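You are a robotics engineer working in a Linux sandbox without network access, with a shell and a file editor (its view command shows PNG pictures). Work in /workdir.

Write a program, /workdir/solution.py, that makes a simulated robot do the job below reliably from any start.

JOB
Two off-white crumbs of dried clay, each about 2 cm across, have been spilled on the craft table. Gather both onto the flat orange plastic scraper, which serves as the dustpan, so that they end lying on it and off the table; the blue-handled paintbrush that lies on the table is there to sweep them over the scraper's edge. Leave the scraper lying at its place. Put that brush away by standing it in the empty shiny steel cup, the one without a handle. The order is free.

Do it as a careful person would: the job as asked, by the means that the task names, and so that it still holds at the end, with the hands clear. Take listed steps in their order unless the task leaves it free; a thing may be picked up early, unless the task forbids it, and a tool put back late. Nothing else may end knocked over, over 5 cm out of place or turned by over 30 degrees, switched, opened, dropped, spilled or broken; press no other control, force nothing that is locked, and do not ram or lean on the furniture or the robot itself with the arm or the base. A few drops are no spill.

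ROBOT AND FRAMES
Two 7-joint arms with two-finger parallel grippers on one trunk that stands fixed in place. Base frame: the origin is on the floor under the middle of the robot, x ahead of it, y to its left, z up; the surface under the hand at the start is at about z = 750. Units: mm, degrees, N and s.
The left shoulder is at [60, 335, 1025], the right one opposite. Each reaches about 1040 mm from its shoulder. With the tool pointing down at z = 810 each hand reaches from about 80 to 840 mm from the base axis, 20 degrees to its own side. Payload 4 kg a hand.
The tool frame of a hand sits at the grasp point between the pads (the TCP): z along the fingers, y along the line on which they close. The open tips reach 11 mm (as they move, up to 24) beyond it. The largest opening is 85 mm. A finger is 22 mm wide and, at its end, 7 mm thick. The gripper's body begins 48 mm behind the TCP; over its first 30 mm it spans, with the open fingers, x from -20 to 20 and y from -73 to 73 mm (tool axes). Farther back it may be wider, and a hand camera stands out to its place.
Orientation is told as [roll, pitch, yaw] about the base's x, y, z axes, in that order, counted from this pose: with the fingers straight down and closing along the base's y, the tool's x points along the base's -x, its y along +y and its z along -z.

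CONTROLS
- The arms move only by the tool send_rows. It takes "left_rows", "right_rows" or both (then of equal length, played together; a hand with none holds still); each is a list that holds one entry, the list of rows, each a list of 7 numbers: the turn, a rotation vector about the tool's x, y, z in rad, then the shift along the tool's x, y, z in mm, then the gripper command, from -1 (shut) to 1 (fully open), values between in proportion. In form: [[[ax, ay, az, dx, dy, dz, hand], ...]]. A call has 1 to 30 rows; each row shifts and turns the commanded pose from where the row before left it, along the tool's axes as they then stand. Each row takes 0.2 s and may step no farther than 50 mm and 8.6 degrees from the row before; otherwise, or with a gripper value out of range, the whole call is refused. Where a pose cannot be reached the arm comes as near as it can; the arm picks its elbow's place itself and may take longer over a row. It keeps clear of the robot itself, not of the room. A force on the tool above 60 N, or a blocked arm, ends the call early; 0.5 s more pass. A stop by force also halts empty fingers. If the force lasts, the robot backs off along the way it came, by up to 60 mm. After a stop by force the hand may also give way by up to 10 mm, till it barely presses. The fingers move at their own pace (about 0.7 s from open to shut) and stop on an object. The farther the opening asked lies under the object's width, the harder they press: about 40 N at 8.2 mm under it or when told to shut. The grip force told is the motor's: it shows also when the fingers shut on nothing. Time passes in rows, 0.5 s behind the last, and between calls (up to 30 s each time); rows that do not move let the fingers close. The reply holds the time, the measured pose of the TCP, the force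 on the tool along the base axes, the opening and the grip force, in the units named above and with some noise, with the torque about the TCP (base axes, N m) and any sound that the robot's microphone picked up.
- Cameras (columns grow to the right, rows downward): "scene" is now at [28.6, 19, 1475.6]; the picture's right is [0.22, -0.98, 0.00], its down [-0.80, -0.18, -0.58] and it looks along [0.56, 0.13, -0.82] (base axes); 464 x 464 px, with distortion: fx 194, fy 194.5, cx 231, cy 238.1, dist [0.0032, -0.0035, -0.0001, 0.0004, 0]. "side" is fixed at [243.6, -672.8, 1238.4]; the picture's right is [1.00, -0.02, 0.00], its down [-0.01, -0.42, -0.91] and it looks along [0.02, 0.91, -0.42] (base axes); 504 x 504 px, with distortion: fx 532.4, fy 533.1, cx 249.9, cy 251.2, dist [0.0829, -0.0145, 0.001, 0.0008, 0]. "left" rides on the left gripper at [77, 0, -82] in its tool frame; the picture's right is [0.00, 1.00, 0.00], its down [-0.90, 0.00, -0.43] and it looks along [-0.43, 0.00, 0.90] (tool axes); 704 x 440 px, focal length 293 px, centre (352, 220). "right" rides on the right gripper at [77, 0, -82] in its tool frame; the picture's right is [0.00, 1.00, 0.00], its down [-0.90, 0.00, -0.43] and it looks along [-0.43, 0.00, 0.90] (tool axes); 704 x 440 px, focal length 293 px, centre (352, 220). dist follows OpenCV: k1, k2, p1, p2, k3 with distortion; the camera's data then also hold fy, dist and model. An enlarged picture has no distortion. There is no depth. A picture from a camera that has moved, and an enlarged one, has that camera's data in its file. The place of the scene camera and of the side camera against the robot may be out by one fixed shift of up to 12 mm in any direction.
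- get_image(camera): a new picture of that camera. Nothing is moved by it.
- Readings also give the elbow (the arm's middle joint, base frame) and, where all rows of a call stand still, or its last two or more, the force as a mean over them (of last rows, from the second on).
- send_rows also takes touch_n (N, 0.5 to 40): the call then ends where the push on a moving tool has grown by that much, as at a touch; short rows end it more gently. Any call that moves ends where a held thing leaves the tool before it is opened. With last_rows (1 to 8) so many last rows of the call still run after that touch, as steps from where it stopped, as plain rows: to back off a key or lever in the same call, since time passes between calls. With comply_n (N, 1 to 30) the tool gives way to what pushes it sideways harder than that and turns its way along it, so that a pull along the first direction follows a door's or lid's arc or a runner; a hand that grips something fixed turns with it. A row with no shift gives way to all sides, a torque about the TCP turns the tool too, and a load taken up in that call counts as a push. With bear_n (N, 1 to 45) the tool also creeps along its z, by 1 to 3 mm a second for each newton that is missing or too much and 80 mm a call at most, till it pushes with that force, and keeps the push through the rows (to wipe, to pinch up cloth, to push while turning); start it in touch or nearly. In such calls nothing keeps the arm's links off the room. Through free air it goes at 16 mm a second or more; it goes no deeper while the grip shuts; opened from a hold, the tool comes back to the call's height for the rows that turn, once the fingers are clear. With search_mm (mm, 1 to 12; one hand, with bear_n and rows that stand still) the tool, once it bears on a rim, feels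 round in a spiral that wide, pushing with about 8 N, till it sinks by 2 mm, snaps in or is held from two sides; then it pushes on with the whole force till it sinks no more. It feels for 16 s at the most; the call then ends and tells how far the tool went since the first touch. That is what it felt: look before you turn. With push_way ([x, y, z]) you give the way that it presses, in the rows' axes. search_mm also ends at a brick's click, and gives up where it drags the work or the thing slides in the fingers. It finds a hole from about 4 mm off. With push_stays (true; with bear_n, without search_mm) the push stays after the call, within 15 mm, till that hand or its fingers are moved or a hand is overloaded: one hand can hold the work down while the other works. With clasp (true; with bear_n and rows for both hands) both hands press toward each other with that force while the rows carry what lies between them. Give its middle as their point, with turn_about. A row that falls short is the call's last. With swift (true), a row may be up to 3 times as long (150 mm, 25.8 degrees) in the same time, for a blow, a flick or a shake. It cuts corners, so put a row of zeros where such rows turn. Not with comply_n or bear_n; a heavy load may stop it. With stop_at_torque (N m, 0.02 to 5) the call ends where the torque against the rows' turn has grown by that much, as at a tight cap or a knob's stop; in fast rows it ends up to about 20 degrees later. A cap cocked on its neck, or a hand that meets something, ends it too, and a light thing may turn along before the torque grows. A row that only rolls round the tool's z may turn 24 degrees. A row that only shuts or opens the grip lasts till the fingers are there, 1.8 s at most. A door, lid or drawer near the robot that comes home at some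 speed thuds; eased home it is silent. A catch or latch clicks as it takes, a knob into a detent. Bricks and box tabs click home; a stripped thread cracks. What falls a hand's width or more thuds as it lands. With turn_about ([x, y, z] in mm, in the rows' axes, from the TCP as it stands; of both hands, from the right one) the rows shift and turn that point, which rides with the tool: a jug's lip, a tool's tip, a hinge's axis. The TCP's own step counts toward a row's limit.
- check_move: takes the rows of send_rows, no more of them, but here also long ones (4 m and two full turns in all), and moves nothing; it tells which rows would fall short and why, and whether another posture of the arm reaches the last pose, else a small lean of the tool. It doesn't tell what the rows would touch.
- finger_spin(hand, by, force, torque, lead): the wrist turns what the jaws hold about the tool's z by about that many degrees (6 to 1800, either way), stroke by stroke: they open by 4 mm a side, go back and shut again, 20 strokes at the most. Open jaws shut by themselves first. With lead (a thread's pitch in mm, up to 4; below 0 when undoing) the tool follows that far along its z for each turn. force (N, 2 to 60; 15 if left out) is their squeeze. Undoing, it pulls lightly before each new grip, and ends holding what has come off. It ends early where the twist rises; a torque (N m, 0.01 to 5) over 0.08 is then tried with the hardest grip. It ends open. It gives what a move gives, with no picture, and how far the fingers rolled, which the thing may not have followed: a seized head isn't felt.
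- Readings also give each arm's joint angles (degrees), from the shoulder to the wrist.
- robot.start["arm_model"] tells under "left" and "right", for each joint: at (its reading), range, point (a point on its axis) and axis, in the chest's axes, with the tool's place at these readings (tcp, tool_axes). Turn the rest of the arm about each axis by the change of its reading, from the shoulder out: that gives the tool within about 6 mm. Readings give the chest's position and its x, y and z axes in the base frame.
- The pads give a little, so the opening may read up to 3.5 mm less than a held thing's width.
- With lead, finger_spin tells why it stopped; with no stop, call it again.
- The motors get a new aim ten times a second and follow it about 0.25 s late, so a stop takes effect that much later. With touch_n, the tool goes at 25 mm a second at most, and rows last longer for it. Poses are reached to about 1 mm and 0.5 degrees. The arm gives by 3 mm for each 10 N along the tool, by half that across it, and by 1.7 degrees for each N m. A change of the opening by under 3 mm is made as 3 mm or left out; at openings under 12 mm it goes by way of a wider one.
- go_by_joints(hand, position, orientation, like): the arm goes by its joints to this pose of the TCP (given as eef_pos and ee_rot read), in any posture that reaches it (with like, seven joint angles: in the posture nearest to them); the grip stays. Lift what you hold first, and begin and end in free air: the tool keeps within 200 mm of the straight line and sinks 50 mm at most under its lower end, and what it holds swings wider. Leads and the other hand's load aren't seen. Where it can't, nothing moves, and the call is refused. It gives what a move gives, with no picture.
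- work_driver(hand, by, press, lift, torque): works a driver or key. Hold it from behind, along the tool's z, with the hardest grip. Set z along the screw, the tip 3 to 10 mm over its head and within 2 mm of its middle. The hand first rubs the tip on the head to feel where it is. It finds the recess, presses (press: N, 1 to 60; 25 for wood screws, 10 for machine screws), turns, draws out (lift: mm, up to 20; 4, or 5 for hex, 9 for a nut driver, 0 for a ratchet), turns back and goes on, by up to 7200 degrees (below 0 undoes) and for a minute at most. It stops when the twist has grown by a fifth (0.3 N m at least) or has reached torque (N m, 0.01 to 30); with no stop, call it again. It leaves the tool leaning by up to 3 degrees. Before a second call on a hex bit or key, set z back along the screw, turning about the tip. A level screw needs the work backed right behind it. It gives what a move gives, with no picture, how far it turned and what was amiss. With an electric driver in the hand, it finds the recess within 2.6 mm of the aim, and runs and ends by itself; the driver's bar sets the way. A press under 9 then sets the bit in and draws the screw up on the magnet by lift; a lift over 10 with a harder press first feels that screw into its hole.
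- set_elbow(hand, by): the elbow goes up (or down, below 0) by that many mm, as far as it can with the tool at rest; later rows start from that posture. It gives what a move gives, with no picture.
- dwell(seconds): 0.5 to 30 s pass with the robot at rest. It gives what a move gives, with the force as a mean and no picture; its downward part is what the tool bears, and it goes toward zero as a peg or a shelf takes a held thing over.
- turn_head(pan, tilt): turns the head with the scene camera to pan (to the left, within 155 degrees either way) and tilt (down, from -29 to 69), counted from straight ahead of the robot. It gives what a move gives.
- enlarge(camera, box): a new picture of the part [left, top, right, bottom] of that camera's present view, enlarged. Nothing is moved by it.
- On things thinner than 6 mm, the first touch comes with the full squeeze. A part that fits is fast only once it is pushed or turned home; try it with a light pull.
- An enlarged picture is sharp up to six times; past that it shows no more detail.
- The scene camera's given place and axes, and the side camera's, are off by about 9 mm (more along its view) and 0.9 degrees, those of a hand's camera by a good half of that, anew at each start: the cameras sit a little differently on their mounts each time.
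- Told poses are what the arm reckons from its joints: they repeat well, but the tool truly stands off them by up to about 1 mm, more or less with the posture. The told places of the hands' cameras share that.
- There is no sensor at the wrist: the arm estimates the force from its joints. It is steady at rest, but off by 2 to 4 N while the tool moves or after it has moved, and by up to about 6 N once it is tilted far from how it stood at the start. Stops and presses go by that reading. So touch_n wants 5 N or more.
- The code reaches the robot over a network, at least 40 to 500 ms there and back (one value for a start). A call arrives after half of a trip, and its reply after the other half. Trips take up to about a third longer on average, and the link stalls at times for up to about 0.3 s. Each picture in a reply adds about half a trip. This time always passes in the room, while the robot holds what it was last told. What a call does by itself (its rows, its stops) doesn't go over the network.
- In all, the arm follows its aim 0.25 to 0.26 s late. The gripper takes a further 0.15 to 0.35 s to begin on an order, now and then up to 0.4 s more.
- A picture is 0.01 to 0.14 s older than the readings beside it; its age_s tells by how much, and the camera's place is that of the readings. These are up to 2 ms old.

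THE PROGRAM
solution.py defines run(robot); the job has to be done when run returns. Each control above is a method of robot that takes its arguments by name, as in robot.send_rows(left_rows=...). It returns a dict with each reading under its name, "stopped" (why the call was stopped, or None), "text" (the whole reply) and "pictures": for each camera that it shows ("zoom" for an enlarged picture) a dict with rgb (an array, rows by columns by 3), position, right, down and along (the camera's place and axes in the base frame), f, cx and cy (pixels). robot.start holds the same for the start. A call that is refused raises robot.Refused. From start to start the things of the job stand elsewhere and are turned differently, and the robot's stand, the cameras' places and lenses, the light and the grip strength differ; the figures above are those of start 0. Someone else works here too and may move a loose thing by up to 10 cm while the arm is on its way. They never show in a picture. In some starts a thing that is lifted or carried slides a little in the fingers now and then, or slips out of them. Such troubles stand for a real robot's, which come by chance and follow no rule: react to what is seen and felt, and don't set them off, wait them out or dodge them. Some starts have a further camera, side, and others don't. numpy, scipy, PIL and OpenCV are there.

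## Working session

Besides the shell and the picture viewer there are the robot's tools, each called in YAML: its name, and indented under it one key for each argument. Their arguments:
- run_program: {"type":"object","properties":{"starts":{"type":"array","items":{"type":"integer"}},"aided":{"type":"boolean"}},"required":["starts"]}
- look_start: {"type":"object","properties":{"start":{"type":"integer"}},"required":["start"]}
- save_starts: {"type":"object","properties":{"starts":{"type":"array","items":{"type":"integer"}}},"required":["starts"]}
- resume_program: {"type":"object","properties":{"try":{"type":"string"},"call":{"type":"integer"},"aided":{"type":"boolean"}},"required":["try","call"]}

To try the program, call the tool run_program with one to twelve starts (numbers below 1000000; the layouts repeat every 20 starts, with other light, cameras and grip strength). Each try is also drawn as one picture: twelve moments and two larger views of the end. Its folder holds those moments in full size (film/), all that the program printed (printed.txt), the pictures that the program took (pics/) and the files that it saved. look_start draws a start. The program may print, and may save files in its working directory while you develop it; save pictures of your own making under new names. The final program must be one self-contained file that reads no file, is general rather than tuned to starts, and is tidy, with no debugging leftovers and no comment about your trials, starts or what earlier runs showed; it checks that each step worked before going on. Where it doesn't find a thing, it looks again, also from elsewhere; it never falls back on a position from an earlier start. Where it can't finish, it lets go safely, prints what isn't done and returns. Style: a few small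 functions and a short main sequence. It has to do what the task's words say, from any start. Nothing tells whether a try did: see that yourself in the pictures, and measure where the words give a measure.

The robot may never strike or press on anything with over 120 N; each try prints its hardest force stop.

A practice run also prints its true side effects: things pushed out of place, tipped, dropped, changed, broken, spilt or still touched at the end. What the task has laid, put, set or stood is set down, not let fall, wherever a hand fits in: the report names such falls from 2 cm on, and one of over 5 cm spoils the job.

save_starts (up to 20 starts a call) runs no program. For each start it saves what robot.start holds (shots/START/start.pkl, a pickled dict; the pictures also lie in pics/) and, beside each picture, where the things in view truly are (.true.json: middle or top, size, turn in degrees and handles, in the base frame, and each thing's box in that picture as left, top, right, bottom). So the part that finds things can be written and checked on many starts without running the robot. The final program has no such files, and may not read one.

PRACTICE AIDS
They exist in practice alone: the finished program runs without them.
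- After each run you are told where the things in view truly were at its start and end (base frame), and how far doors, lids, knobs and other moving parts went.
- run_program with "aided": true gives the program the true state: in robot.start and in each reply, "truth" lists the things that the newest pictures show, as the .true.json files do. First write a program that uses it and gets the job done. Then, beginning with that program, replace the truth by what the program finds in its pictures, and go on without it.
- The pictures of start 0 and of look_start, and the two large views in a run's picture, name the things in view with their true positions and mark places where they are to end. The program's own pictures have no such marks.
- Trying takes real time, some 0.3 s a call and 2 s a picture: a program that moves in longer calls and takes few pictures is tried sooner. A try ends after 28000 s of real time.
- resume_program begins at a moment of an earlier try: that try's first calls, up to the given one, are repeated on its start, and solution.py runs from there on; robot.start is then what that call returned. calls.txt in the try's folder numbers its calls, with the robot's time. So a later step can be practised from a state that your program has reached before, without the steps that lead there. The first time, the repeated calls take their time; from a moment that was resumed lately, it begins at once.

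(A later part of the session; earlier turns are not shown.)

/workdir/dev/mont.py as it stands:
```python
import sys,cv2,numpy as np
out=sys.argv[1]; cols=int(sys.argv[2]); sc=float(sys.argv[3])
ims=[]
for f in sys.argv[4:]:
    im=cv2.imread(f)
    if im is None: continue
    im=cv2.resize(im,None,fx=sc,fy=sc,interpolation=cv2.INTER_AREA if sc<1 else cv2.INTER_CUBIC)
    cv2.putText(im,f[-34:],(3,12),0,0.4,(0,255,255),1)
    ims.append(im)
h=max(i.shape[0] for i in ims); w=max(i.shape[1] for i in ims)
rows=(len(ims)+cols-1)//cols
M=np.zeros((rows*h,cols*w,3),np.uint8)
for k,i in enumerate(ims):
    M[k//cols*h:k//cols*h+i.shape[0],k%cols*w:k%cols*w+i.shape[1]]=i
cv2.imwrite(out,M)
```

View /workdir/dev/m1.png

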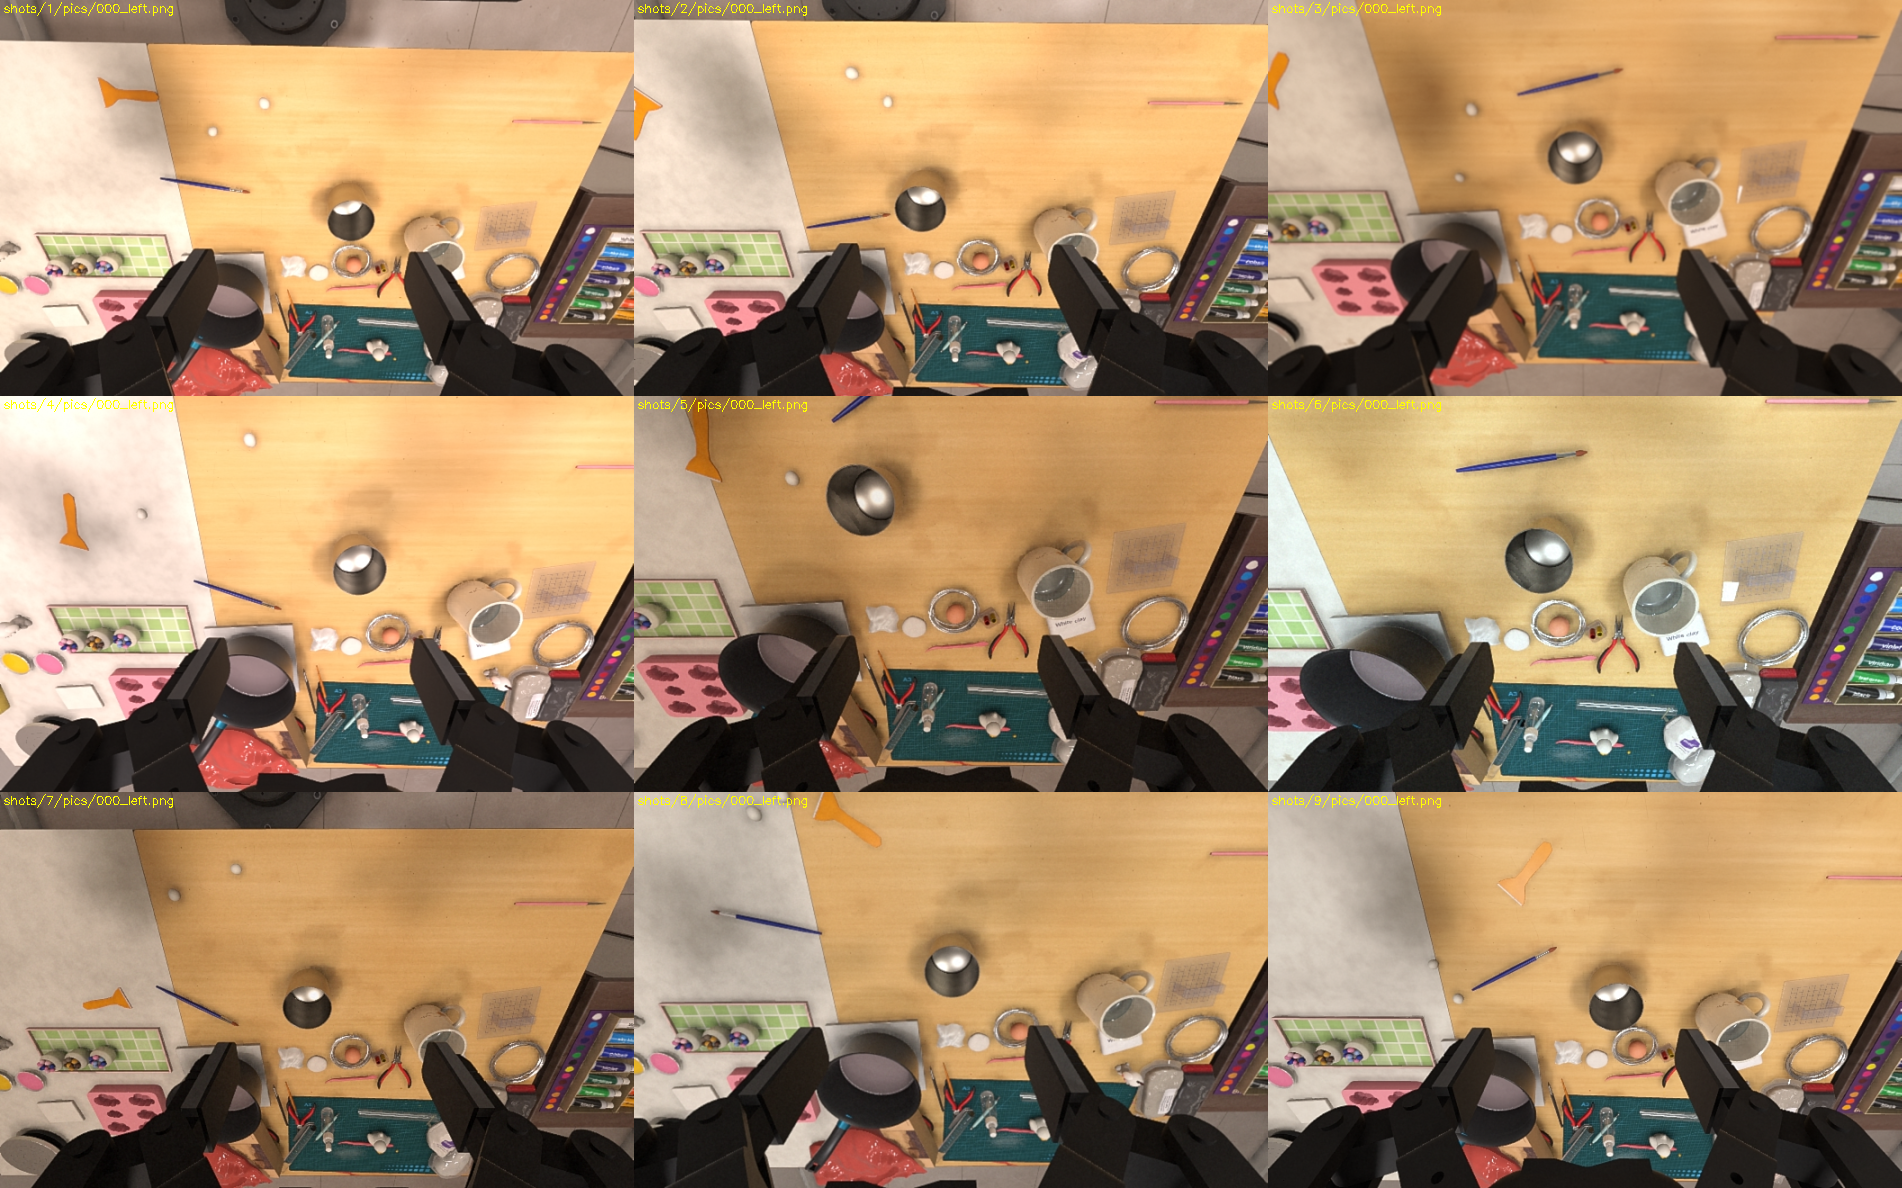

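View /workdir/dev/m2.png

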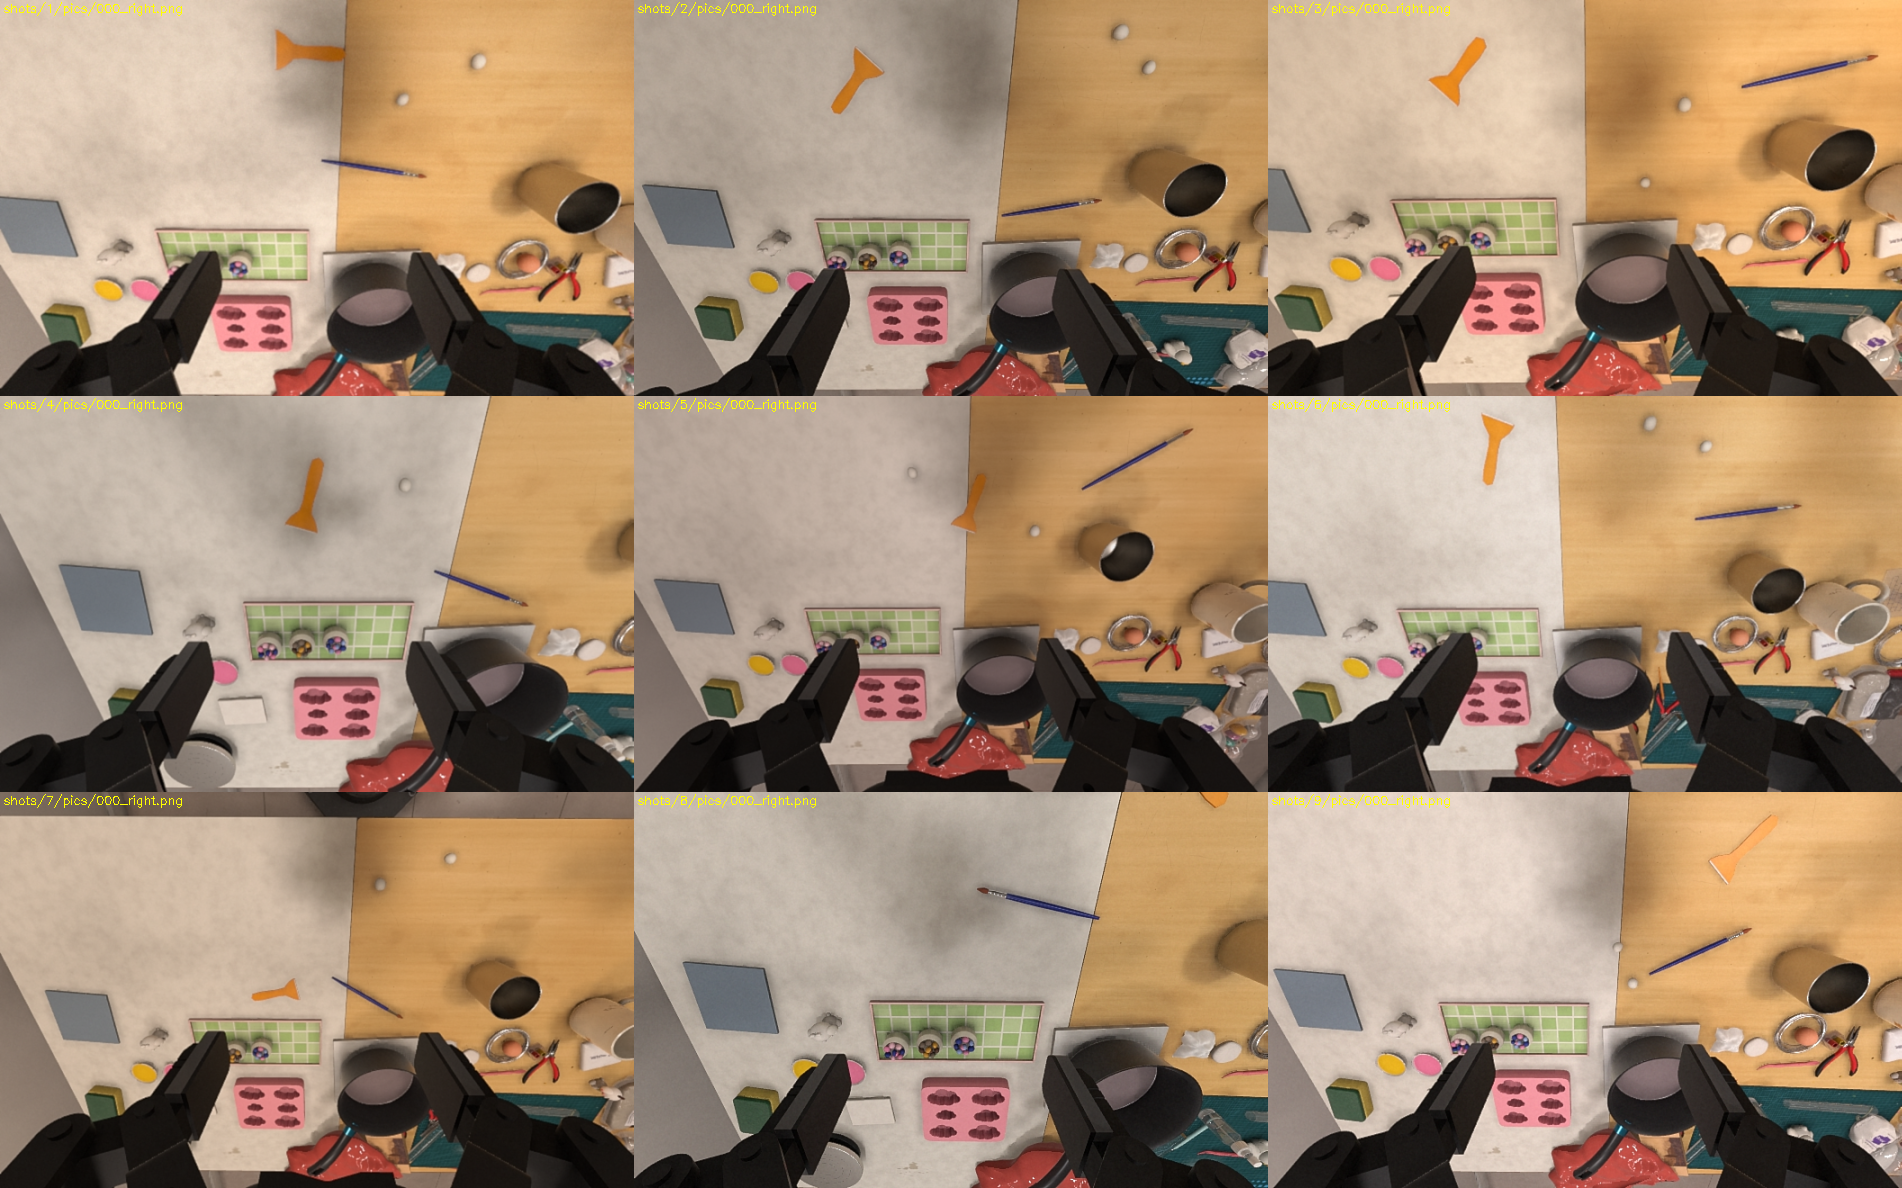

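```bash
cd /workdir; cat > dev/summ.py <<'E'
import json,glob,pickle,sys
import numpy as np
for s in map(int,sys.argv[1:]):
    st=pickle.load(open(f'shots/{s}/start.pkl','rb'))
    th={}
    for f in glob.glob(f'shots/{s}/pics/*.true.json'):
        for t in json.load(open(f))['things']:
            th[(t['name'],tuple(t.get('centre',[0])))]=t
    print('==',s,len(st['pictures']),'L',st['left_eef_pos'],'R',st['right_eef_pos'],st['head pan, tilt'],st['chest position'])
    for k in sorted(th):
        t=th[k]
        if 'size' not in t: print('    ',t); continue
        if 'pot' in t['name']: continue
        print('   ',t['name'],t['centre'],t['size'],t['yaw'],t['tilt'],t['foot_top_z'][0])
E
python3 dev/summ.py $(seq 3 19)
```

```text
== 3 4 L [422.6, 179.8, 1136.9] R [431.6, -157.7, 1074.1] [-15.6, 62.9] [-0.1, 0.3, 1024.9]
    black saucepan [755.0, -121.0, 817.0] [351.0, 185.0, 111.0] -36.0 0 761.0
    blue paintbrush [361.0, 157.0, 754.0] [175.0, 9.0, 8.0] 102.0 1 749.0
    checked drying tray [610.0, -340.0, 754.0] [280.0, 120.0, 9.0] 90.0 0 750.0
    clay crumb [402.0, -7.0, 757.0] [20.0, 19.0, 14.0] -130.0 0 750.0
    clay crumb [523.0, -52.0, 756.0] [17.0, 17.0, 12.0] 60.0 1 750.0
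     {'name': 'crumpled tissue', 'centre': [632.0, 76.0, 760.0], 'corners': [[610.0, 99.0, 750.0], [605.0, 49.0, 750.0], [662.0, 46.0, 750.0], [658.0, 102.0, 750.0]], 'top_z': 775.0, 'box': [278, 238, 311, 265]}
    orange plastic scraper [351.0, -318.0, 751.0] [97.0, 48.0, 2.0] 134.0 0 750.0
    patterned mug [520.0, 364.0, 797.0] [119.0, 83.0, 95.0] 150.0 0 750.0
     {'name': 'peach clay ball', 'centre': [612.0, 211.0, 765.0], 'corners': [[597.0, 218.0, 767.0], [604.0, 195.0, 767.0], [627.0, 203.0, 766.0], [622.0, 225.0, 767.0]], 'top_z': 783.0, 'box': [359, 236, 379, 256]}
    red clay punch [627.0, 266.0, 763.0] [10.0, 10.0, 19.0] 90.0 0 754.0
    small wire coil [614.0, 208.0, 755.0] [94.0, 92.0, 10.0] 90.0 0 750.0
    steel tool cup [462.0, 167.0, 795.0] [82.0, 80.0, 90.0] -9.0 0 750.0
    white tile [688.0, -78.0, 755.0] [185.0, 185.0, 11.0] 93.0 0 750.0
    yellow clay punch [622.0, 278.0, 763.0] [10.0, 10.0, 19.0] 90.0 0 754.0
== 4 4 L [430.0, 162.6, 1130.7] R [476.6, -261.6, 1057.9] [3.6, 64.2] [-0.1, -0.1, 1024.8]
    blue paintbrush [577.0, 6.0, 754.0] [175.0, 9.0, 8.0] 70.0 1 749.0
    checked drying tray [660.0, -240.0, 754.0] [280.0, 120.0, 9.0] 90.0 0 750.0
    clay crumb [314.0, 57.0, 757.0] [20.0, 19.0, 14.0] 78.0 0 750.0
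    clay crumb [423.0, -140.0, 756.0] [17.0, 17.0, 12.0] -125.0 1 750.0
     {'name': 'crumpled tissue', 'centre': [682.0, 176.0, 760.0], 'corners': [[660.0, 199.0, 750.0], [655.0, 149.0, 750.0], [712.0, 146.0, 750.0], [708.0, 202.0, 750.0]], 'top_z': 775.0, 'box': [345, 258, 376, 283]}
    orange plastic scraper [436.0, -269.0, 751.0] [97.0, 48.0, 2.0] 164.0 0 750.0
    pink paint dish [745.0, -435.0, 756.0] [62.0, 60.0, 12.0] 90.0 0 750.0
    steel tool cup [494.0, 225.0, 795.0] [82.0, 80.0, 90.0] 20.0 0 750.0
    unpainted puppy figurine [638.0, -450.0, 776.0] [46.0, 30.0, 51.0] 100.0 0 750.0
== 5 4 L [454.1, 298.4, 1084.3] R [367.4, -84.0, 1141.7] [21.4, 62.9] [0.1, -0.1, 1024.7]
    blue paintbrush [279.0, 219.0, 754.0] [175.0, 9.0, 8.0] 120.0 1 749.0
    clay crumb [297.0, -143.0, 756.0] [17.0, 17.0, 12.0] -104.0 1 750.0
    clay crumb [392.0, 72.0, 757.0] [20.0, 19.0, 14.0] -134.0 0 750.0
     {'name': 'crumpled tissue', 'centre': [632.0, 176.0, 760.0], 'corners': [[610.0, 199.0, 750.0], [605.0, 149.0, 750.0], [662.0, 146.0, 750.0], [658.0, 202.0, 750.0]], 'top_z': 775.0, 'box': [258, 233, 294, 263]}
    long-nose pliers [658.0, 430.0, 755.0] [125.0, 47.0, 9.0] 2.0 0 750.0
     {'name': 'long-nose pliers handle', 'centre': [674.0, 393.0, 755.0], 'moves': 'turns', 'axis': [0.0, 0.0, 1.0], 'pivot': [632.0, 412.0, 755.0], 'now': -0.0, 'shut_open': [0.0, 14.0], 'box': [393, 229, 423, 293]}
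    orange plastic scraper [344.0, -42.0, 751.0] [97.0, 48.0, 2.0] 161.0 0 750.0
    patterned mug [520.0, 463.0, 797.0] [119.0, 83.0, 95.0] 150.0 0 750.0
     {'name': 'peach clay ball', 'centre': [612.0, 310.0, 765.0], 'corners': [[597.0, 318.0, 767.0], [604.0, 295.0, 767.0], [627.0, 302.0, 766.0], [622.0, 324.0, 767.0]], 'top_z': 783.0, 'box': [347, 231, 368, 253]}
    red clay punch [628.0, 366.0, 763.0] [10.0, 10.0, 19.0] 90.0 0 754.0
    short pink modelling tool [694.0, 312.0, 754.0] [125.0, 15.0, 8.0] 96.0 0 750.0
    small clear box [625.0, 372.0, 759.0] [30.0, 30.0, 18.0] 125.0 0 750.0
    small wire coil [614.0, 308.0, 755.0] [94.0, 92.0, 10.0] 90.0 0 750.0
    steel tool cup [415.0, 193.0, 795.0] [82.0, 80.0, 90.0] 90.0 0 750.0
     {'name': 'white clay disc', 'centre': [648.0, 233.0, 754.0], 'corners': [[626.0, 227.0, 753.0], [653.0, 211.0, 753.0], [669.0, 240.0, 753.0], [642.0, 255.0, 753.0]], 'top_z': 759.0, 'box': [298, 244, 325, 268]}
    yellow clay punch [623.0, 378.0, 763.0] [10.0, 10.0, 19.0] 90.0 0 754.0
== 6 4 L [452.1, 301.9, 1052.9] R [369.6, -66.7, 1131.5] [-2.7, 62.3] [-0.0, 0.1, 1024.7]
    blue paintbrush [366.0, 219.0, 754.0] [175.0, 9.0, 8.0] 97.0 1 749.0
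    clay crumb [238.0, 39.0, 757.0] [20.0, 19.0, 14.0] 176.0 0 750.0
    clay crumb [268.0, 128.0, 756.0] [17.0, 17.0, 12.0] 148.0 1 750.0
    long-nose pliers [658.0, 380.0, 755.0] [125.0, 47.0, 9.0] 2.0 0 750.0
     {'name': 'long-nose pliers handle', 'centre': [674.0, 344.0, 755.0], 'moves': 'turns', 'axis': [0.0, 0.0, 1.0], 'pivot': [632.0, 362.0, 755.0], 'now': -0.0, 'shut_open': [0.0, 14.0], 'box': [365, 243, 395, 309]}
    orange plastic scraper [278.0, -201.0, 751.0] [97.0, 48.0, 2.0] -18.0 0 750.0
    patterned mug [520.0, 414.0, 797.0] [119.0, 83.0, 95.0] 150.0 0 750.0
     {'name': 'peach clay ball', 'centre': [612.0, 261.0, 765.0], 'corners': [[597.0, 268.0, 767.0], [604.0, 245.0, 767.0], [627.0, 253.0, 766.0], [622.0, 275.0, 767.0]], 'top_z': 783.0, 'box': [312, 245, 335, 268]}
    red clay punch [627.0, 316.0, 763.0] [10.0, 10.0, 19.0] 90.0 0 754.0
     {'name': 'sealed white clay pack', 'centre': [631.0, 470.0, 757.0], 'corners': [[591.0, 491.0, 751.0], [607.0, 422.0, 759.0], [678.0, 452.0, 751.0], [646.0, 521.0, 752.0]], 'top_z': 768.0, 'box': [434, 239, 491, 289]}
    short pink modelling tool [694.0, 262.0, 754.0] [125.0, 15.0, 8.0] 96.0 0 750.0
    small clear box [625.0, 322.0, 759.0] [30.0, 30.0, 18.0] 125.0 0 750.0
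    small wire coil [614.0, 258.0, 755.0] [94.0, 92.0, 10.0] 90.0 0 750.0
    steel tool cup [475.0, 248.0, 795.0] [82.0, 80.0, 90.0] 131.0 0 750.0
     {'name': 'white clay disc', 'centre': [648.0, 183.0, 754.0], 'corners': [[626.0, 178.0, 753.0], [653.0, 161.0, 753.0], [668.0, 191.0, 753.0], [642.0, 205.0, 753.0]], 'top_z': 759.0, 'box': [262, 258, 291, 283]}
    yellow clay punch [622.0, 328.0, 763.0] [10.0, 10.0, 19.0] 90.0 0 754.0
== 7 4 L [418.5, 190.1, 1137.0] R [432.3, -157.3, 1144.0] [-2.0, 62.5] [-0.0, -0.0, 1024.7]
    blue paintbrush [599.0, -56.0, 754.0] [175.0, 9.0, 8.0] 59.0 1 749.0
    clay crumb [346.0, 53.0, 756.0] [17.0, 17.0, 12.0] -60.0 1 750.0
    clay crumb [385.0, -55.0, 757.0] [20.0, 19.0, 14.0] -112.0 0 750.0
    orange plastic scraper [591.0, -246.0, 751.0] [97.0, 48.0, 2.0] -78.0 0 750.0
    steel tool cup [555.0, 167.0, 795.0] [82.0, 80.0, 90.0] 133.0 0 750.0
== 8 4 L [429.8, 163.5, 1119.5] R [483.3, -248.9, 1051.5] [8.9, 62.8] [0.1, -0.2, 1024.6]
    blue paintbrush [450.0, -129.0, 754.0] [175.0, 9.0, 8.0] -103.0 1 749.0
    checked drying tray [660.0, -240.0, 754.0] [280.0, 120.0, 9.0] 90.0 0 750.0
    clay crumb [277.0, -56.0, 756.0] [17.0, 17.0, 12.0] -54.0 1 750.0
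    clay crumb [298.0, -102.0, 757.0] [20.0, 19.0, 14.0] -81.0 0 750.0
     {'name': 'crumpled tissue', 'centre': [682.0, 176.0, 760.0], 'corners': [[660.0, 199.0, 750.0], [655.0, 149.0, 750.0], [712.0, 146.0, 750.0], [708.0, 202.0, 750.0]], 'top_z': 775.0, 'box': [337, 257, 368, 284]}
    orange plastic scraper [310.0, 32.0, 751.0] [97.0, 48.0, 2.0] 56.0 0 750.0
     {'name': 'peach clay ball', 'centre': [662.0, 311.0, 765.0], 'corners': [[647.0, 318.0, 767.0], [654.0, 295.0, 767.0], [677.0, 303.0, 766.0], [672.0, 325.0, 767.0]], 'top_z': 783.0, 'box': [418, 256, 438, 276]}
    pink paint dish [745.0, -435.0, 756.0] [62.0, 60.0, 12.0] 90.0 0 750.0
    steel tool cup [507.0, 177.0, 795.0] [82.0, 80.0, 90.0] 26.0 0 750.0
    unpainted puppy figurine [638.0, -450.0, 776.0] [46.0, 30.0, 51.0] 100.0 0 750.0
== 9 4 L [411.9, 204.4, 1094.3] R [447.3, -105.1, 1098.2] [21.4, 55.2] [-0.1, -0.0, 1024.6]
    black saucepan [805.0, -21.0, 817.0] [351.0, 185.0, 111.0] -36.0 0 761.0
    blue paintbrush [501.0, 82.0, 754.0] [175.0, 9.0, 8.0] 118.0 1 749.0
    checked drying tray [660.0, -240.0, 754.0] [280.0, 120.0, 9.0] 90.0 0 750.0
    clay crumb [493.0, -54.0, 756.0] [17.0, 17.0, 12.0] 172.0 1 750.0
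    clay crumb [559.0, -24.0, 757.0] [20.0, 19.0, 14.0] 49.0 0 750.0
     {'name': 'crumpled tissue', 'centre': [682.0, 176.0, 760.0], 'corners': [[660.0, 199.0, 750.0], [655.0, 149.0, 750.0], [712.0, 146.0, 750.0], [708.0, 202.0, 750.0]], 'top_z': 775.0, 'box': [318, 276, 350, 303]}
    orange plastic scraper [344.0, 122.0, 751.0] [97.0, 48.0, 2.0] 137.0 0 750.0
    patterned mug [570.0, 463.0, 797.0] [119.0, 83.0, 95.0] 150.0 0 750.0
     {'name': 'peach clay ball', 'centre': [662.0, 310.0, 765.0], 'corners': [[647.0, 318.0, 767.0], [654.0, 295.0, 767.0], [677.0, 302.0, 766.0], [672.0, 324.0, 767.0]], 'top_z': 783.0, 'box': [400, 276, 420, 296]}
    small wire coil [664.0, 308.0, 755.0] [94.0, 92.0, 10.0] 90.0 0 750.0
    steel tool cup [529.0, 253.0, 795.0] [82.0, 80.0, 90.0] -117.0 0 750.0
     {'name': 'white clay disc', 'centre': [698.0, 233.0, 754.0], 'corners': [[676.0, 227.0, 753.0], [703.0, 211.0, 753.0], [719.0, 240.0, 753.0], [692.0, 255.0, 753.0]], 'top_z': 759.0, 'box': [353, 286, 378, 307]}
== 10 4 L [369.4, 71.0, 1159.6] R [429.2, -332.6, 1111.2] [-8.9, 60.5] [-0.1, -0.2, 1024.8]
    blue paintbrush [432.0, -364.0, 754.0] [175.0, 9.0, 8.0] -72.0 1 749.0
    checked drying tray [610.0, -340.0, 754.0] [280.0, 120.0, 9.0] 90.0 0 750.0
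    clay crumb [288.0, -354.0, 756.0] [17.0, 17.0, 12.0] -15.0 1 750.0
    clay crumb [360.0, 106.0, 757.0] [20.0, 19.0, 14.0] -122.0 0 750.0
    orange plastic scraper [272.0, -129.0, 751.0] [97.0, 48.0, 2.0] -104.0 0 750.0
    steel tool cup [488.0, 199.0, 795.0] [82.0, 80.0, 90.0] -123.0 0 750.0
    unpainted puppy figurine [588.0, -550.0, 776.0] [46.0, 30.0, 51.0] 100.0 0 750.0
== 11 4 L [542.3, 34.0, 1079.7] R [382.1, -256.1, 1139.4] [-10.2, 57.6] [0.0, 0.1, 1024.9]
    black saucepan [805.0, -121.0, 817.0] [351.0, 185.0, 111.0] -36.0 0 761.0
    blue paintbrush [323.0, 84.0, 754.0] [175.0, 9.0, 8.0] 101.0 1 749.0
    clay crumb [436.0, -118.0, 757.0] [20.0, 19.0, 14.0] 171.0 0 750.0
    clay crumb [481.0, -331.0, 756.0] [17.0, 17.0, 12.0] 11.0 1 750.0
     {'name': 'crumpled tissue', 'centre': [682.0, 76.0, 760.0], 'corners': [[660.0, 99.0, 750.0], [655.0, 49.0, 750.0], [712.0, 46.0, 750.0], [708.0, 102.0, 750.0]], 'top_z': 775.0, 'box': [359, 219, 398, 253]}
    orange plastic scraper [505.0, -215.0, 751.0] [97.0, 48.0, 2.0] 3.0 0 750.0
     {'name': 'peach clay ball', 'centre': [662.0, 211.0, 765.0], 'corners': [[647.0, 218.0, 767.0], [654.0, 195.0, 767.0], [677.0, 203.0, 766.0], [672.0, 225.0, 767.0]], 'top_z': 783.0, 'box': [460, 217, 486, 241]}
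    red clay punch [677.0, 267.0, 763.0] [10.0, 10.0, 19.0] 90.0 0 754.0
    small clear box [675.0, 272.0, 759.0] [30.0, 30.0, 18.0] 125.0 0 750.0
    small wire coil [664.0, 208.0, 755.0] [94.0, 92.0, 10.0] 90.0 0 750.0
     {'name': 'spray button', 'centre': [849.0, 159.0, 849.0], 'handles': [[849.0, 159.0, 855.0]], 'moves': 'slides', 'axis': [0.0, 0.0, -1.0], 'now': -0.0, 'shut_open': [0.0, 4.0], 'box': [431, 361, 442, 374]}
    spray head [849.0, 159.0, 798.0] [23.0, 23.0, 82.0] 90.0 0 757.0
    steel tool cup [552.0, 0.0, 795.0] [82.0, 80.0, 90.0] 94.0 0 750.0
     {'name': 'white clay disc', 'centre': [698.0, 133.0, 754.0], 'corners': [[676.0, 128.0, 753.0], [703.0, 111.0, 753.0], [718.0, 141.0, 753.0], [692.0, 155.0, 753.0]], 'top_z': 759.0, 'box': [400, 232, 431, 259]}
    white tile [738.0, -78.0, 755.0] [185.0, 185.0, 11.0] 93.0 0 750.0
    yellow clay punch [672.0, 278.0, 763.0] [10.0, 10.0, 19.0] 90.0 0 754.0
== 12 4 L [434.5, 148.7, 1102.0] R [396.4, -232.4, 1142.9] [-2.6, 49.8] [0.1, -0.0, 1024.8]
    blue paintbrush [506.0, -321.0, 754.0] [175.0, 9.0, 8.0] -97.0 1 749.0
    clay crumb [311.0, -26.0, 756.0] [17.0, 17.0, 12.0] -2.0 1 750.0
    clay crumb [528.0, 182.0, 757.0] [20.0, 19.0, 14.0] -56.0 0 750.0
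    orange plastic scraper [324.0, -356.0, 751.0] [97.0, 48.0, 2.0] -122.0 0 750.0
    patterned mug [620.0, 414.0, 797.0] [119.0, 83.0, 95.0] 150.0 0 750.0
     {'name': 'peach clay ball', 'centre': [712.0, 261.0, 765.0], 'corners': [[697.0, 269.0, 767.0], [704.0, 245.0, 767.0], [727.0, 253.0, 766.0], [722.0, 275.0, 767.0]], 'top_z': 783.0, 'box': [405, 287, 426, 306]}
    steel tool cup [607.0, 214.0, 795.0] [82.0, 80.0, 90.0] 94.0 0 750.0
== 13 4 L [441.7, 317.5, 1056.8] R [440.7, -132.0, 1076.6] [12.0, 51.1] [-0.0, -0.0, 1024.9]
    blue paintbrush [520.0, 33.0, 754.0] [175.0, 9.0, 8.0] 6.0 1 749.0
    clay crumb [360.0, 139.0, 757.0] [20.0, 19.0, 14.0] -133.0 0 750.0
    clay crumb [440.0, -156.0, 756.0] [17.0, 17.0, 12.0] 87.0 1 750.0
    clear clay press plate [618.0, 575.0, 767.0] [110.0, 110.0, 35.0] 98.0 0 750.0
    orange plastic scraper [356.0, -123.0, 751.0] [97.0, 48.0, 2.0] 114.0 0 750.0
    patterned mug [620.0, 413.0, 797.0] [119.0, 83.0, 95.0] 150.0 0 750.0
     {'name': 'peach clay ball', 'centre': [712.0, 260.0, 765.0], 'corners': [[697.0, 268.0, 767.0], [704.0, 245.0, 767.0], [727.0, 252.0, 766.0], [722.0, 274.0, 767.0]], 'top_z': 783.0, 'box': [301, 302, 322, 325]}
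    pink needle tool [400.0, 599.0, 753.0] [157.0, 6.0, 5.0] 90.0 0 750.0
    red clay punch [728.0, 316.0, 763.0] [10.0, 10.0, 19.0] 90.0 0 754.0
     {'name': 'sealed white clay pack', 'centre': [732.0, 469.0, 757.0], 'corners': [[692.0, 491.0, 751.0], [708.0, 422.0, 759.0], [778.0, 452.0, 751.0], [746.0, 520.0, 752.0]], 'top_z': 768.0, 'box': [419, 327, 441, 341]}
    small clear box [725.0, 322.0, 759.0] [30.0, 30.0, 18.0] 125.0 0 750.0
    small wire coil [714.0, 258.0, 755.0] [94.0, 92.0, 10.0] 90.0 0 750.0
    steel tool cup [546.0, 253.0, 795.0] [82.0, 80.0, 90.0] -54.0 0 750.0
    yellow clay punch [723.0, 328.0, 763.0] [10.0, 10.0, 19.0] 90.0 0 754.0
== 14 4 L [436.9, 143.8, 1068.5] R [423.7, -179.2, 1138.2] [2.5, 51.9] [0.0, -0.2, 1024.8]
    blue paintbrush [345.0, 95.0, 754.0] [175.0, 9.0, 8.0] 123.0 1 749.0
    clay crumb [333.0, -60.0, 757.0] [20.0, 19.0, 14.0] 142.0 0 750.0
    clay crumb [531.0, -343.0, 756.0] [17.0, 17.0, 12.0] -6.0 1 750.0
     {'name': 'crumpled tissue', 'centre': [732.0, 76.0, 760.0], 'corners': [[710.0, 99.0, 750.0], [705.0, 49.0, 750.0], [762.0, 46.0, 750.0], [758.0, 102.0, 750.0]], 'top_z': 775.0, 'box': [293, 304, 327, 331]}
    orange plastic scraper [529.0, -231.0, 751.0] [97.0, 48.0, 2.0] 88.0 0 750.0
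    patterned mug [620.0, 364.0, 797.0] [119.0, 83.0, 95.0] 150.0 0 750.0
     {'name': 'peach clay ball', 'centre': [712.0, 211.0, 765.0], 'corners': [[697.0, 219.0, 767.0], [704.0, 195.0, 767.0], [727.0, 203.0, 766.0], [722.0, 225.0, 767.0]], 'top_z': 783.0, 'box': [378, 303, 399, 325]}
    red clay punch [727.0, 267.0, 763.0] [10.0, 10.0, 19.0] 90.0 0 754.0
    small clear box [725.0, 272.0, 759.0] [30.0, 30.0, 18.0] 125.0 0 750.0
    small wire coil [714.0, 208.0, 755.0] [94.0, 92.0, 10.0] 90.0 0 750.0
    steel tool cup [582.0, 200.0, 795.0] [82.0, 80.0, 90.0] 104.0 0 750.0
     {'name': 'white clay disc', 'centre': [748.0, 133.0, 754.0], 'corners': [[726.0, 128.0, 753.0], [753.0, 111.0, 753.0], [768.0, 141.0, 753.0], [742.0, 155.0, 753.0]], 'top_z': 759.0, 'box': [330, 314, 356, 335]}
    yellow clay punch [722.0, 278.0, 763.0] [10.0, 10.0, 19.0] 90.0 0 754.0
== 15 4 L [539.9, 55.7, 1112.4] R [383.8, -253.2, 1132.6] [-8.0, 45.6] [-0.1, -0.0, 1024.8]
    black saucepan [805.0, -71.0, 817.0] [351.0, 185.0, 111.0] -36.0 0 761.0
    blue paintbrush [567.0, 30.0, 754.0] [175.0, 9.0, 8.0] 114.0 1 749.0
    clay crumb [328.0, -296.0, 756.0] [17.0, 17.0, 12.0] 84.0 1 750.0
    clay crumb [359.0, -43.0, 757.0] [20.0, 19.0, 14.0] -152.0 0 750.0
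     {'name': 'crumpled tissue', 'centre': [682.0, 126.0, 760.0], 'corners': [[660.0, 149.0, 750.0], [655.0, 99.0, 750.0], [712.0, 96.0, 750.0], [708.0, 152.0, 750.0]], 'top_z': 775.0, 'box': [376, 207, 412, 238]}
    orange plastic scraper [507.0, -402.0, 751.0] [97.0, 48.0, 2.0] -70.0 0 750.0
     {'name': 'peach clay ball', 'centre': [662.0, 261.0, 765.0], 'corners': [[647.0, 268.0, 767.0], [654.0, 245.0, 767.0], [677.0, 253.0, 766.0], [672.0, 275.0, 767.0]], 'top_z': 783.0, 'box': [470, 205, 494, 227]}
    small wire coil [664.0, 258.0, 755.0] [94.0, 92.0, 10.0] 90.0 0 750.0
     {'name': 'spray button', 'centre': [849.0, 209.0, 849.0], 'handles': [[849.0, 209.0, 855.0]], 'moves': 'slides', 'axis': [0.0, 0.0, -1.0], 'now': -0.0, 'shut_open': [0.0, 4.0], 'box': [442, 337, 452, 348]}
    spray head [849.0, 209.0, 798.0] [23.0, 23.0, 82.0] 90.0 0 757.0
    steel tool cup [570.0, 180.0, 795.0] [82.0, 80.0, 90.0] 90.0 0 750.0
     {'name': 'white clay disc', 'centre': [698.0, 183.0, 754.0], 'corners': [[676.0, 178.0, 753.0], [703.0, 161.0, 753.0], [718.0, 191.0, 753.0], [692.0, 205.0, 753.0]], 'top_z': 759.0, 'box': [414, 219, 442, 244]}
    white tile [738.0, -28.0, 755.0] [185.0, 185.0, 11.0] 93.0 0 750.0
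== 16 4 L [443.3, 120.4, 1123.3] R [467.5, -277.2, 1065.1] [-17.9, 61.6] [-0.4, -0.1, 1025.0]
    black saucepan [805.0, -121.0, 817.0] [351.0, 185.0, 111.0] -36.0 0 761.0
    blue paintbrush [390.0, 1.0, 754.0] [175.0, 9.0, 8.0] 105.0 1 749.0
    checked drying tray [660.0, -340.0, 754.0] [280.0, 120.0, 9.0] 90.0 0 750.0
    clay crumb [250.0, -142.0, 756.0] [17.0, 17.0, 12.0] -167.0 1 750.0
    clay crumb [553.0, -270.0, 757.0] [20.0, 19.0, 14.0] -112.0 0 750.0
     {'name': 'crumpled tissue', 'centre': [682.0, 76.0, 760.0], 'corners': [[660.0, 99.0, 750.0], [655.0, 49.0, 750.0], [712.0, 46.0, 750.0], [708.0, 102.0, 750.0]], 'top_z': 775.0, 'box': [316, 255, 347, 281]}
    orange plastic scraper [559.0, -65.0, 751.0] [97.0, 48.0, 2.0] 171.0 0 750.0
    patterned mug [570.0, 364.0, 797.0] [119.0, 83.0, 95.0] 150.0 0 750.0
     {'name': 'peach clay ball', 'centre': [662.0, 211.0, 765.0], 'corners': [[647.0, 218.0, 767.0], [654.0, 195.0, 767.0], [677.0, 203.0, 766.0], [672.0, 225.0, 767.0]], 'top_z': 783.0, 'box': [395, 254, 415, 273]}
    small wire coil [664.0, 208.0, 755.0] [94.0, 92.0, 10.0] 90.0 0 750.0
    steel tool cup [485.0, 56.0, 795.0] [82.0, 80.0, 90.0] 56.0 0 750.0
    unpainted puppy figurine [638.0, -550.0, 776.0] [46.0, 30.0, 51.0] 100.0 0 750.0
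     {'name': 'white clay disc', 'centre': [698.0, 133.0, 754.0], 'corners': [[676.0, 128.0, 753.0], [703.0, 111.0, 753.0], [718.0, 141.0, 753.0], [692.0, 155.0, 753.0]], 'top_z': 759.0, 'box': [350, 265, 374, 286]}
== 17 4 L [505.5, 198.7, 1055.7] R [425.6, -173.8, 1115.0] [5.5, 66.1] [-0.1, 0.0, 1024.8]
    blue paintbrush [312.0, -79.0, 754.0] [175.0, 9.0, 8.0] -99.0 1 749.0
    clay crumb [271.0, -209.0, 756.0] [17.0, 17.0, 12.0] 19.0 1 750.0
    clay crumb [411.0, -24.0, 757.0] [20.0, 19.0, 14.0] -151.0 0 750.0
     {'name': 'crumpled tissue', 'centre': [632.0, 176.0, 760.0], 'corners': [[610.0, 199.0, 750.0], [605.0, 149.0, 750.0], [662.0, 146.0, 750.0], [658.0, 202.0, 750.0]], 'top_z': 775.0, 'box': [318, 220, 357, 255]}
    orange plastic scraper [501.0, -49.0, 751.0] [97.0, 48.0, 2.0] -7.0 0 750.0
    patterned mug [520.0, 463.0, 797.0] [119.0, 83.0, 95.0] 150.0 0 750.0
     {'name': 'peach clay ball', 'centre': [612.0, 310.0, 765.0], 'corners': [[597.0, 318.0, 767.0], [604.0, 295.0, 767.0], [627.0, 302.0, 766.0], [622.0, 324.0, 767.0]], 'top_z': 783.0, 'box': [419, 219, 445, 244]}
    red clay punch [628.0, 366.0, 763.0] [10.0, 10.0, 19.0] 90.0 0 754.0
    short pink modelling tool [694.0, 312.0, 754.0] [125.0, 15.0, 8.0] 96.0 0 750.0
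    small clear box [625.0, 372.0, 759.0] [30.0, 30.0, 18.0] 125.0 0 750.0
    small wire coil [614.0, 308.0, 755.0] [94.0, 92.0, 10.0] 90.0 0 750.0
     {'name': 'spray button', 'centre': [799.0, 258.0, 849.0], 'handles': [[799.0, 258.0, 855.0]], 'moves': 'slides', 'axis': [0.0, 0.0, -1.0], 'now': -0.0, 'shut_open': [0.0, 4.0], 'box': [389, 367, 398, 380]}
    spray head [799.0, 258.0, 798.0] [23.0, 23.0, 82.0] 90.0 0 757.0
    steel tool cup [460.0, 317.0, 795.0] [82.0, 80.0, 90.0] -25.0 0 750.0
     {'name': 'white clay disc', 'centre': [648.0, 233.0, 754.0], 'corners': [[626.0, 227.0, 753.0], [653.0, 211.0, 753.0], [669.0, 240.0, 753.0], [642.0, 255.0, 753.0]], 'top_z': 759.0, 'box': [360, 234, 391, 261]}
    yellow clay punch [623.0, 378.0, 763.0] [10.0, 10.0, 19.0] 90.0 0 754.0
== 18 4 L [438.9, 138.3, 1115.1] R [495.8, -221.2, 1053.7] [7.5, 62.0] [-0.1, -0.2, 1024.8]
    black saucepan [855.0, -71.0, 817.0] [351.0, 185.0, 111.0] -36.0 0 761.0
    blue paintbrush [357.0, 92.0, 754.0] [175.0, 9.0, 8.0] -163.0 1 749.0
    checked drying tray [710.0, -290.0, 754.0] [280.0, 120.0, 9.0] 90.0 0 750.0
    clay crumb [540.0, -106.0, 756.0] [17.0, 17.0, 12.0] -59.0 1 750.0
    clay crumb [620.0, -108.0, 757.0] [20.0, 19.0, 14.0] 5.0 0 750.0
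    orange plastic scraper [387.0, -203.0, 751.0] [97.0, 48.0, 2.0] 162.0 0 750.0
    steel tool cup [578.0, 94.0, 795.0] [82.0, 80.0, 90.0] -171.0 0 750.0
    unpainted puppy figurine [688.0, -500.0, 776.0] [46.0, 30.0, 51.0] 100.0 0 750.0
== 19 4 L [446.0, 311.1, 1140.7] R [369.3, -70.2, 1133.5] [-2.6, 59.8] [-0.1, 0.0, 1024.9]
    blue paintbrush [359.0, 142.0, 754.0] [175.0, 9.0, 8.0] 91.0 1 749.0
    clay crumb [261.0, 92.0, 756.0] [17.0, 17.0, 12.0] 123.0 1 750.0
    clay crumb [488.0, 199.0, 757.0] [20.0, 19.0, 14.0] -147.0 0 750.0
    orange plastic scraper [309.0, -187.0, 751.0] [97.0, 48.0, 2.0] 123.0 0 750.0
    patterned mug [570.0, 414.0, 797.0] [119.0, 83.0, 95.0] 150.0 0 750.0
     {'name': 'peach clay ball', 'centre': [662.0, 261.0, 765.0], 'corners': [[647.0, 268.0, 767.0], [654.0, 245.0, 767.0], [677.0, 253.0, 766.0], [672.0, 275.0, 767.0]], 'top_z': 783.0, 'box': [316, 245, 336, 264]}
    red clay punch [677.0, 317.0, 763.0] [10.0, 10.0, 19.0] 90.0 0 754.0
    small clear box [675.0, 322.0, 759.0] [30.0, 30.0, 18.0] 125.0 0 750.0
    small wire coil [664.0, 258.0, 755.0] [94.0, 92.0, 10.0] 90.0 0 750.0
    steel tool cup [549.0, 73.0, 795.0] [82.0, 80.0, 90.0] 171.0 0 750.0
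    yellow clay punch [672.0, 328.0, 763.0] [10.0, 10.0, 19.0] 90.0 0 754.0
```

```bash
cd /workdir; python3 dev/mont.py dev/m1.png 4 1 $(for s in 10 11 12 13 14 15 16 17 18 19 5 9; do echo shots/$s/pics/000_scene.png; done)
```

```text
(no output)
```

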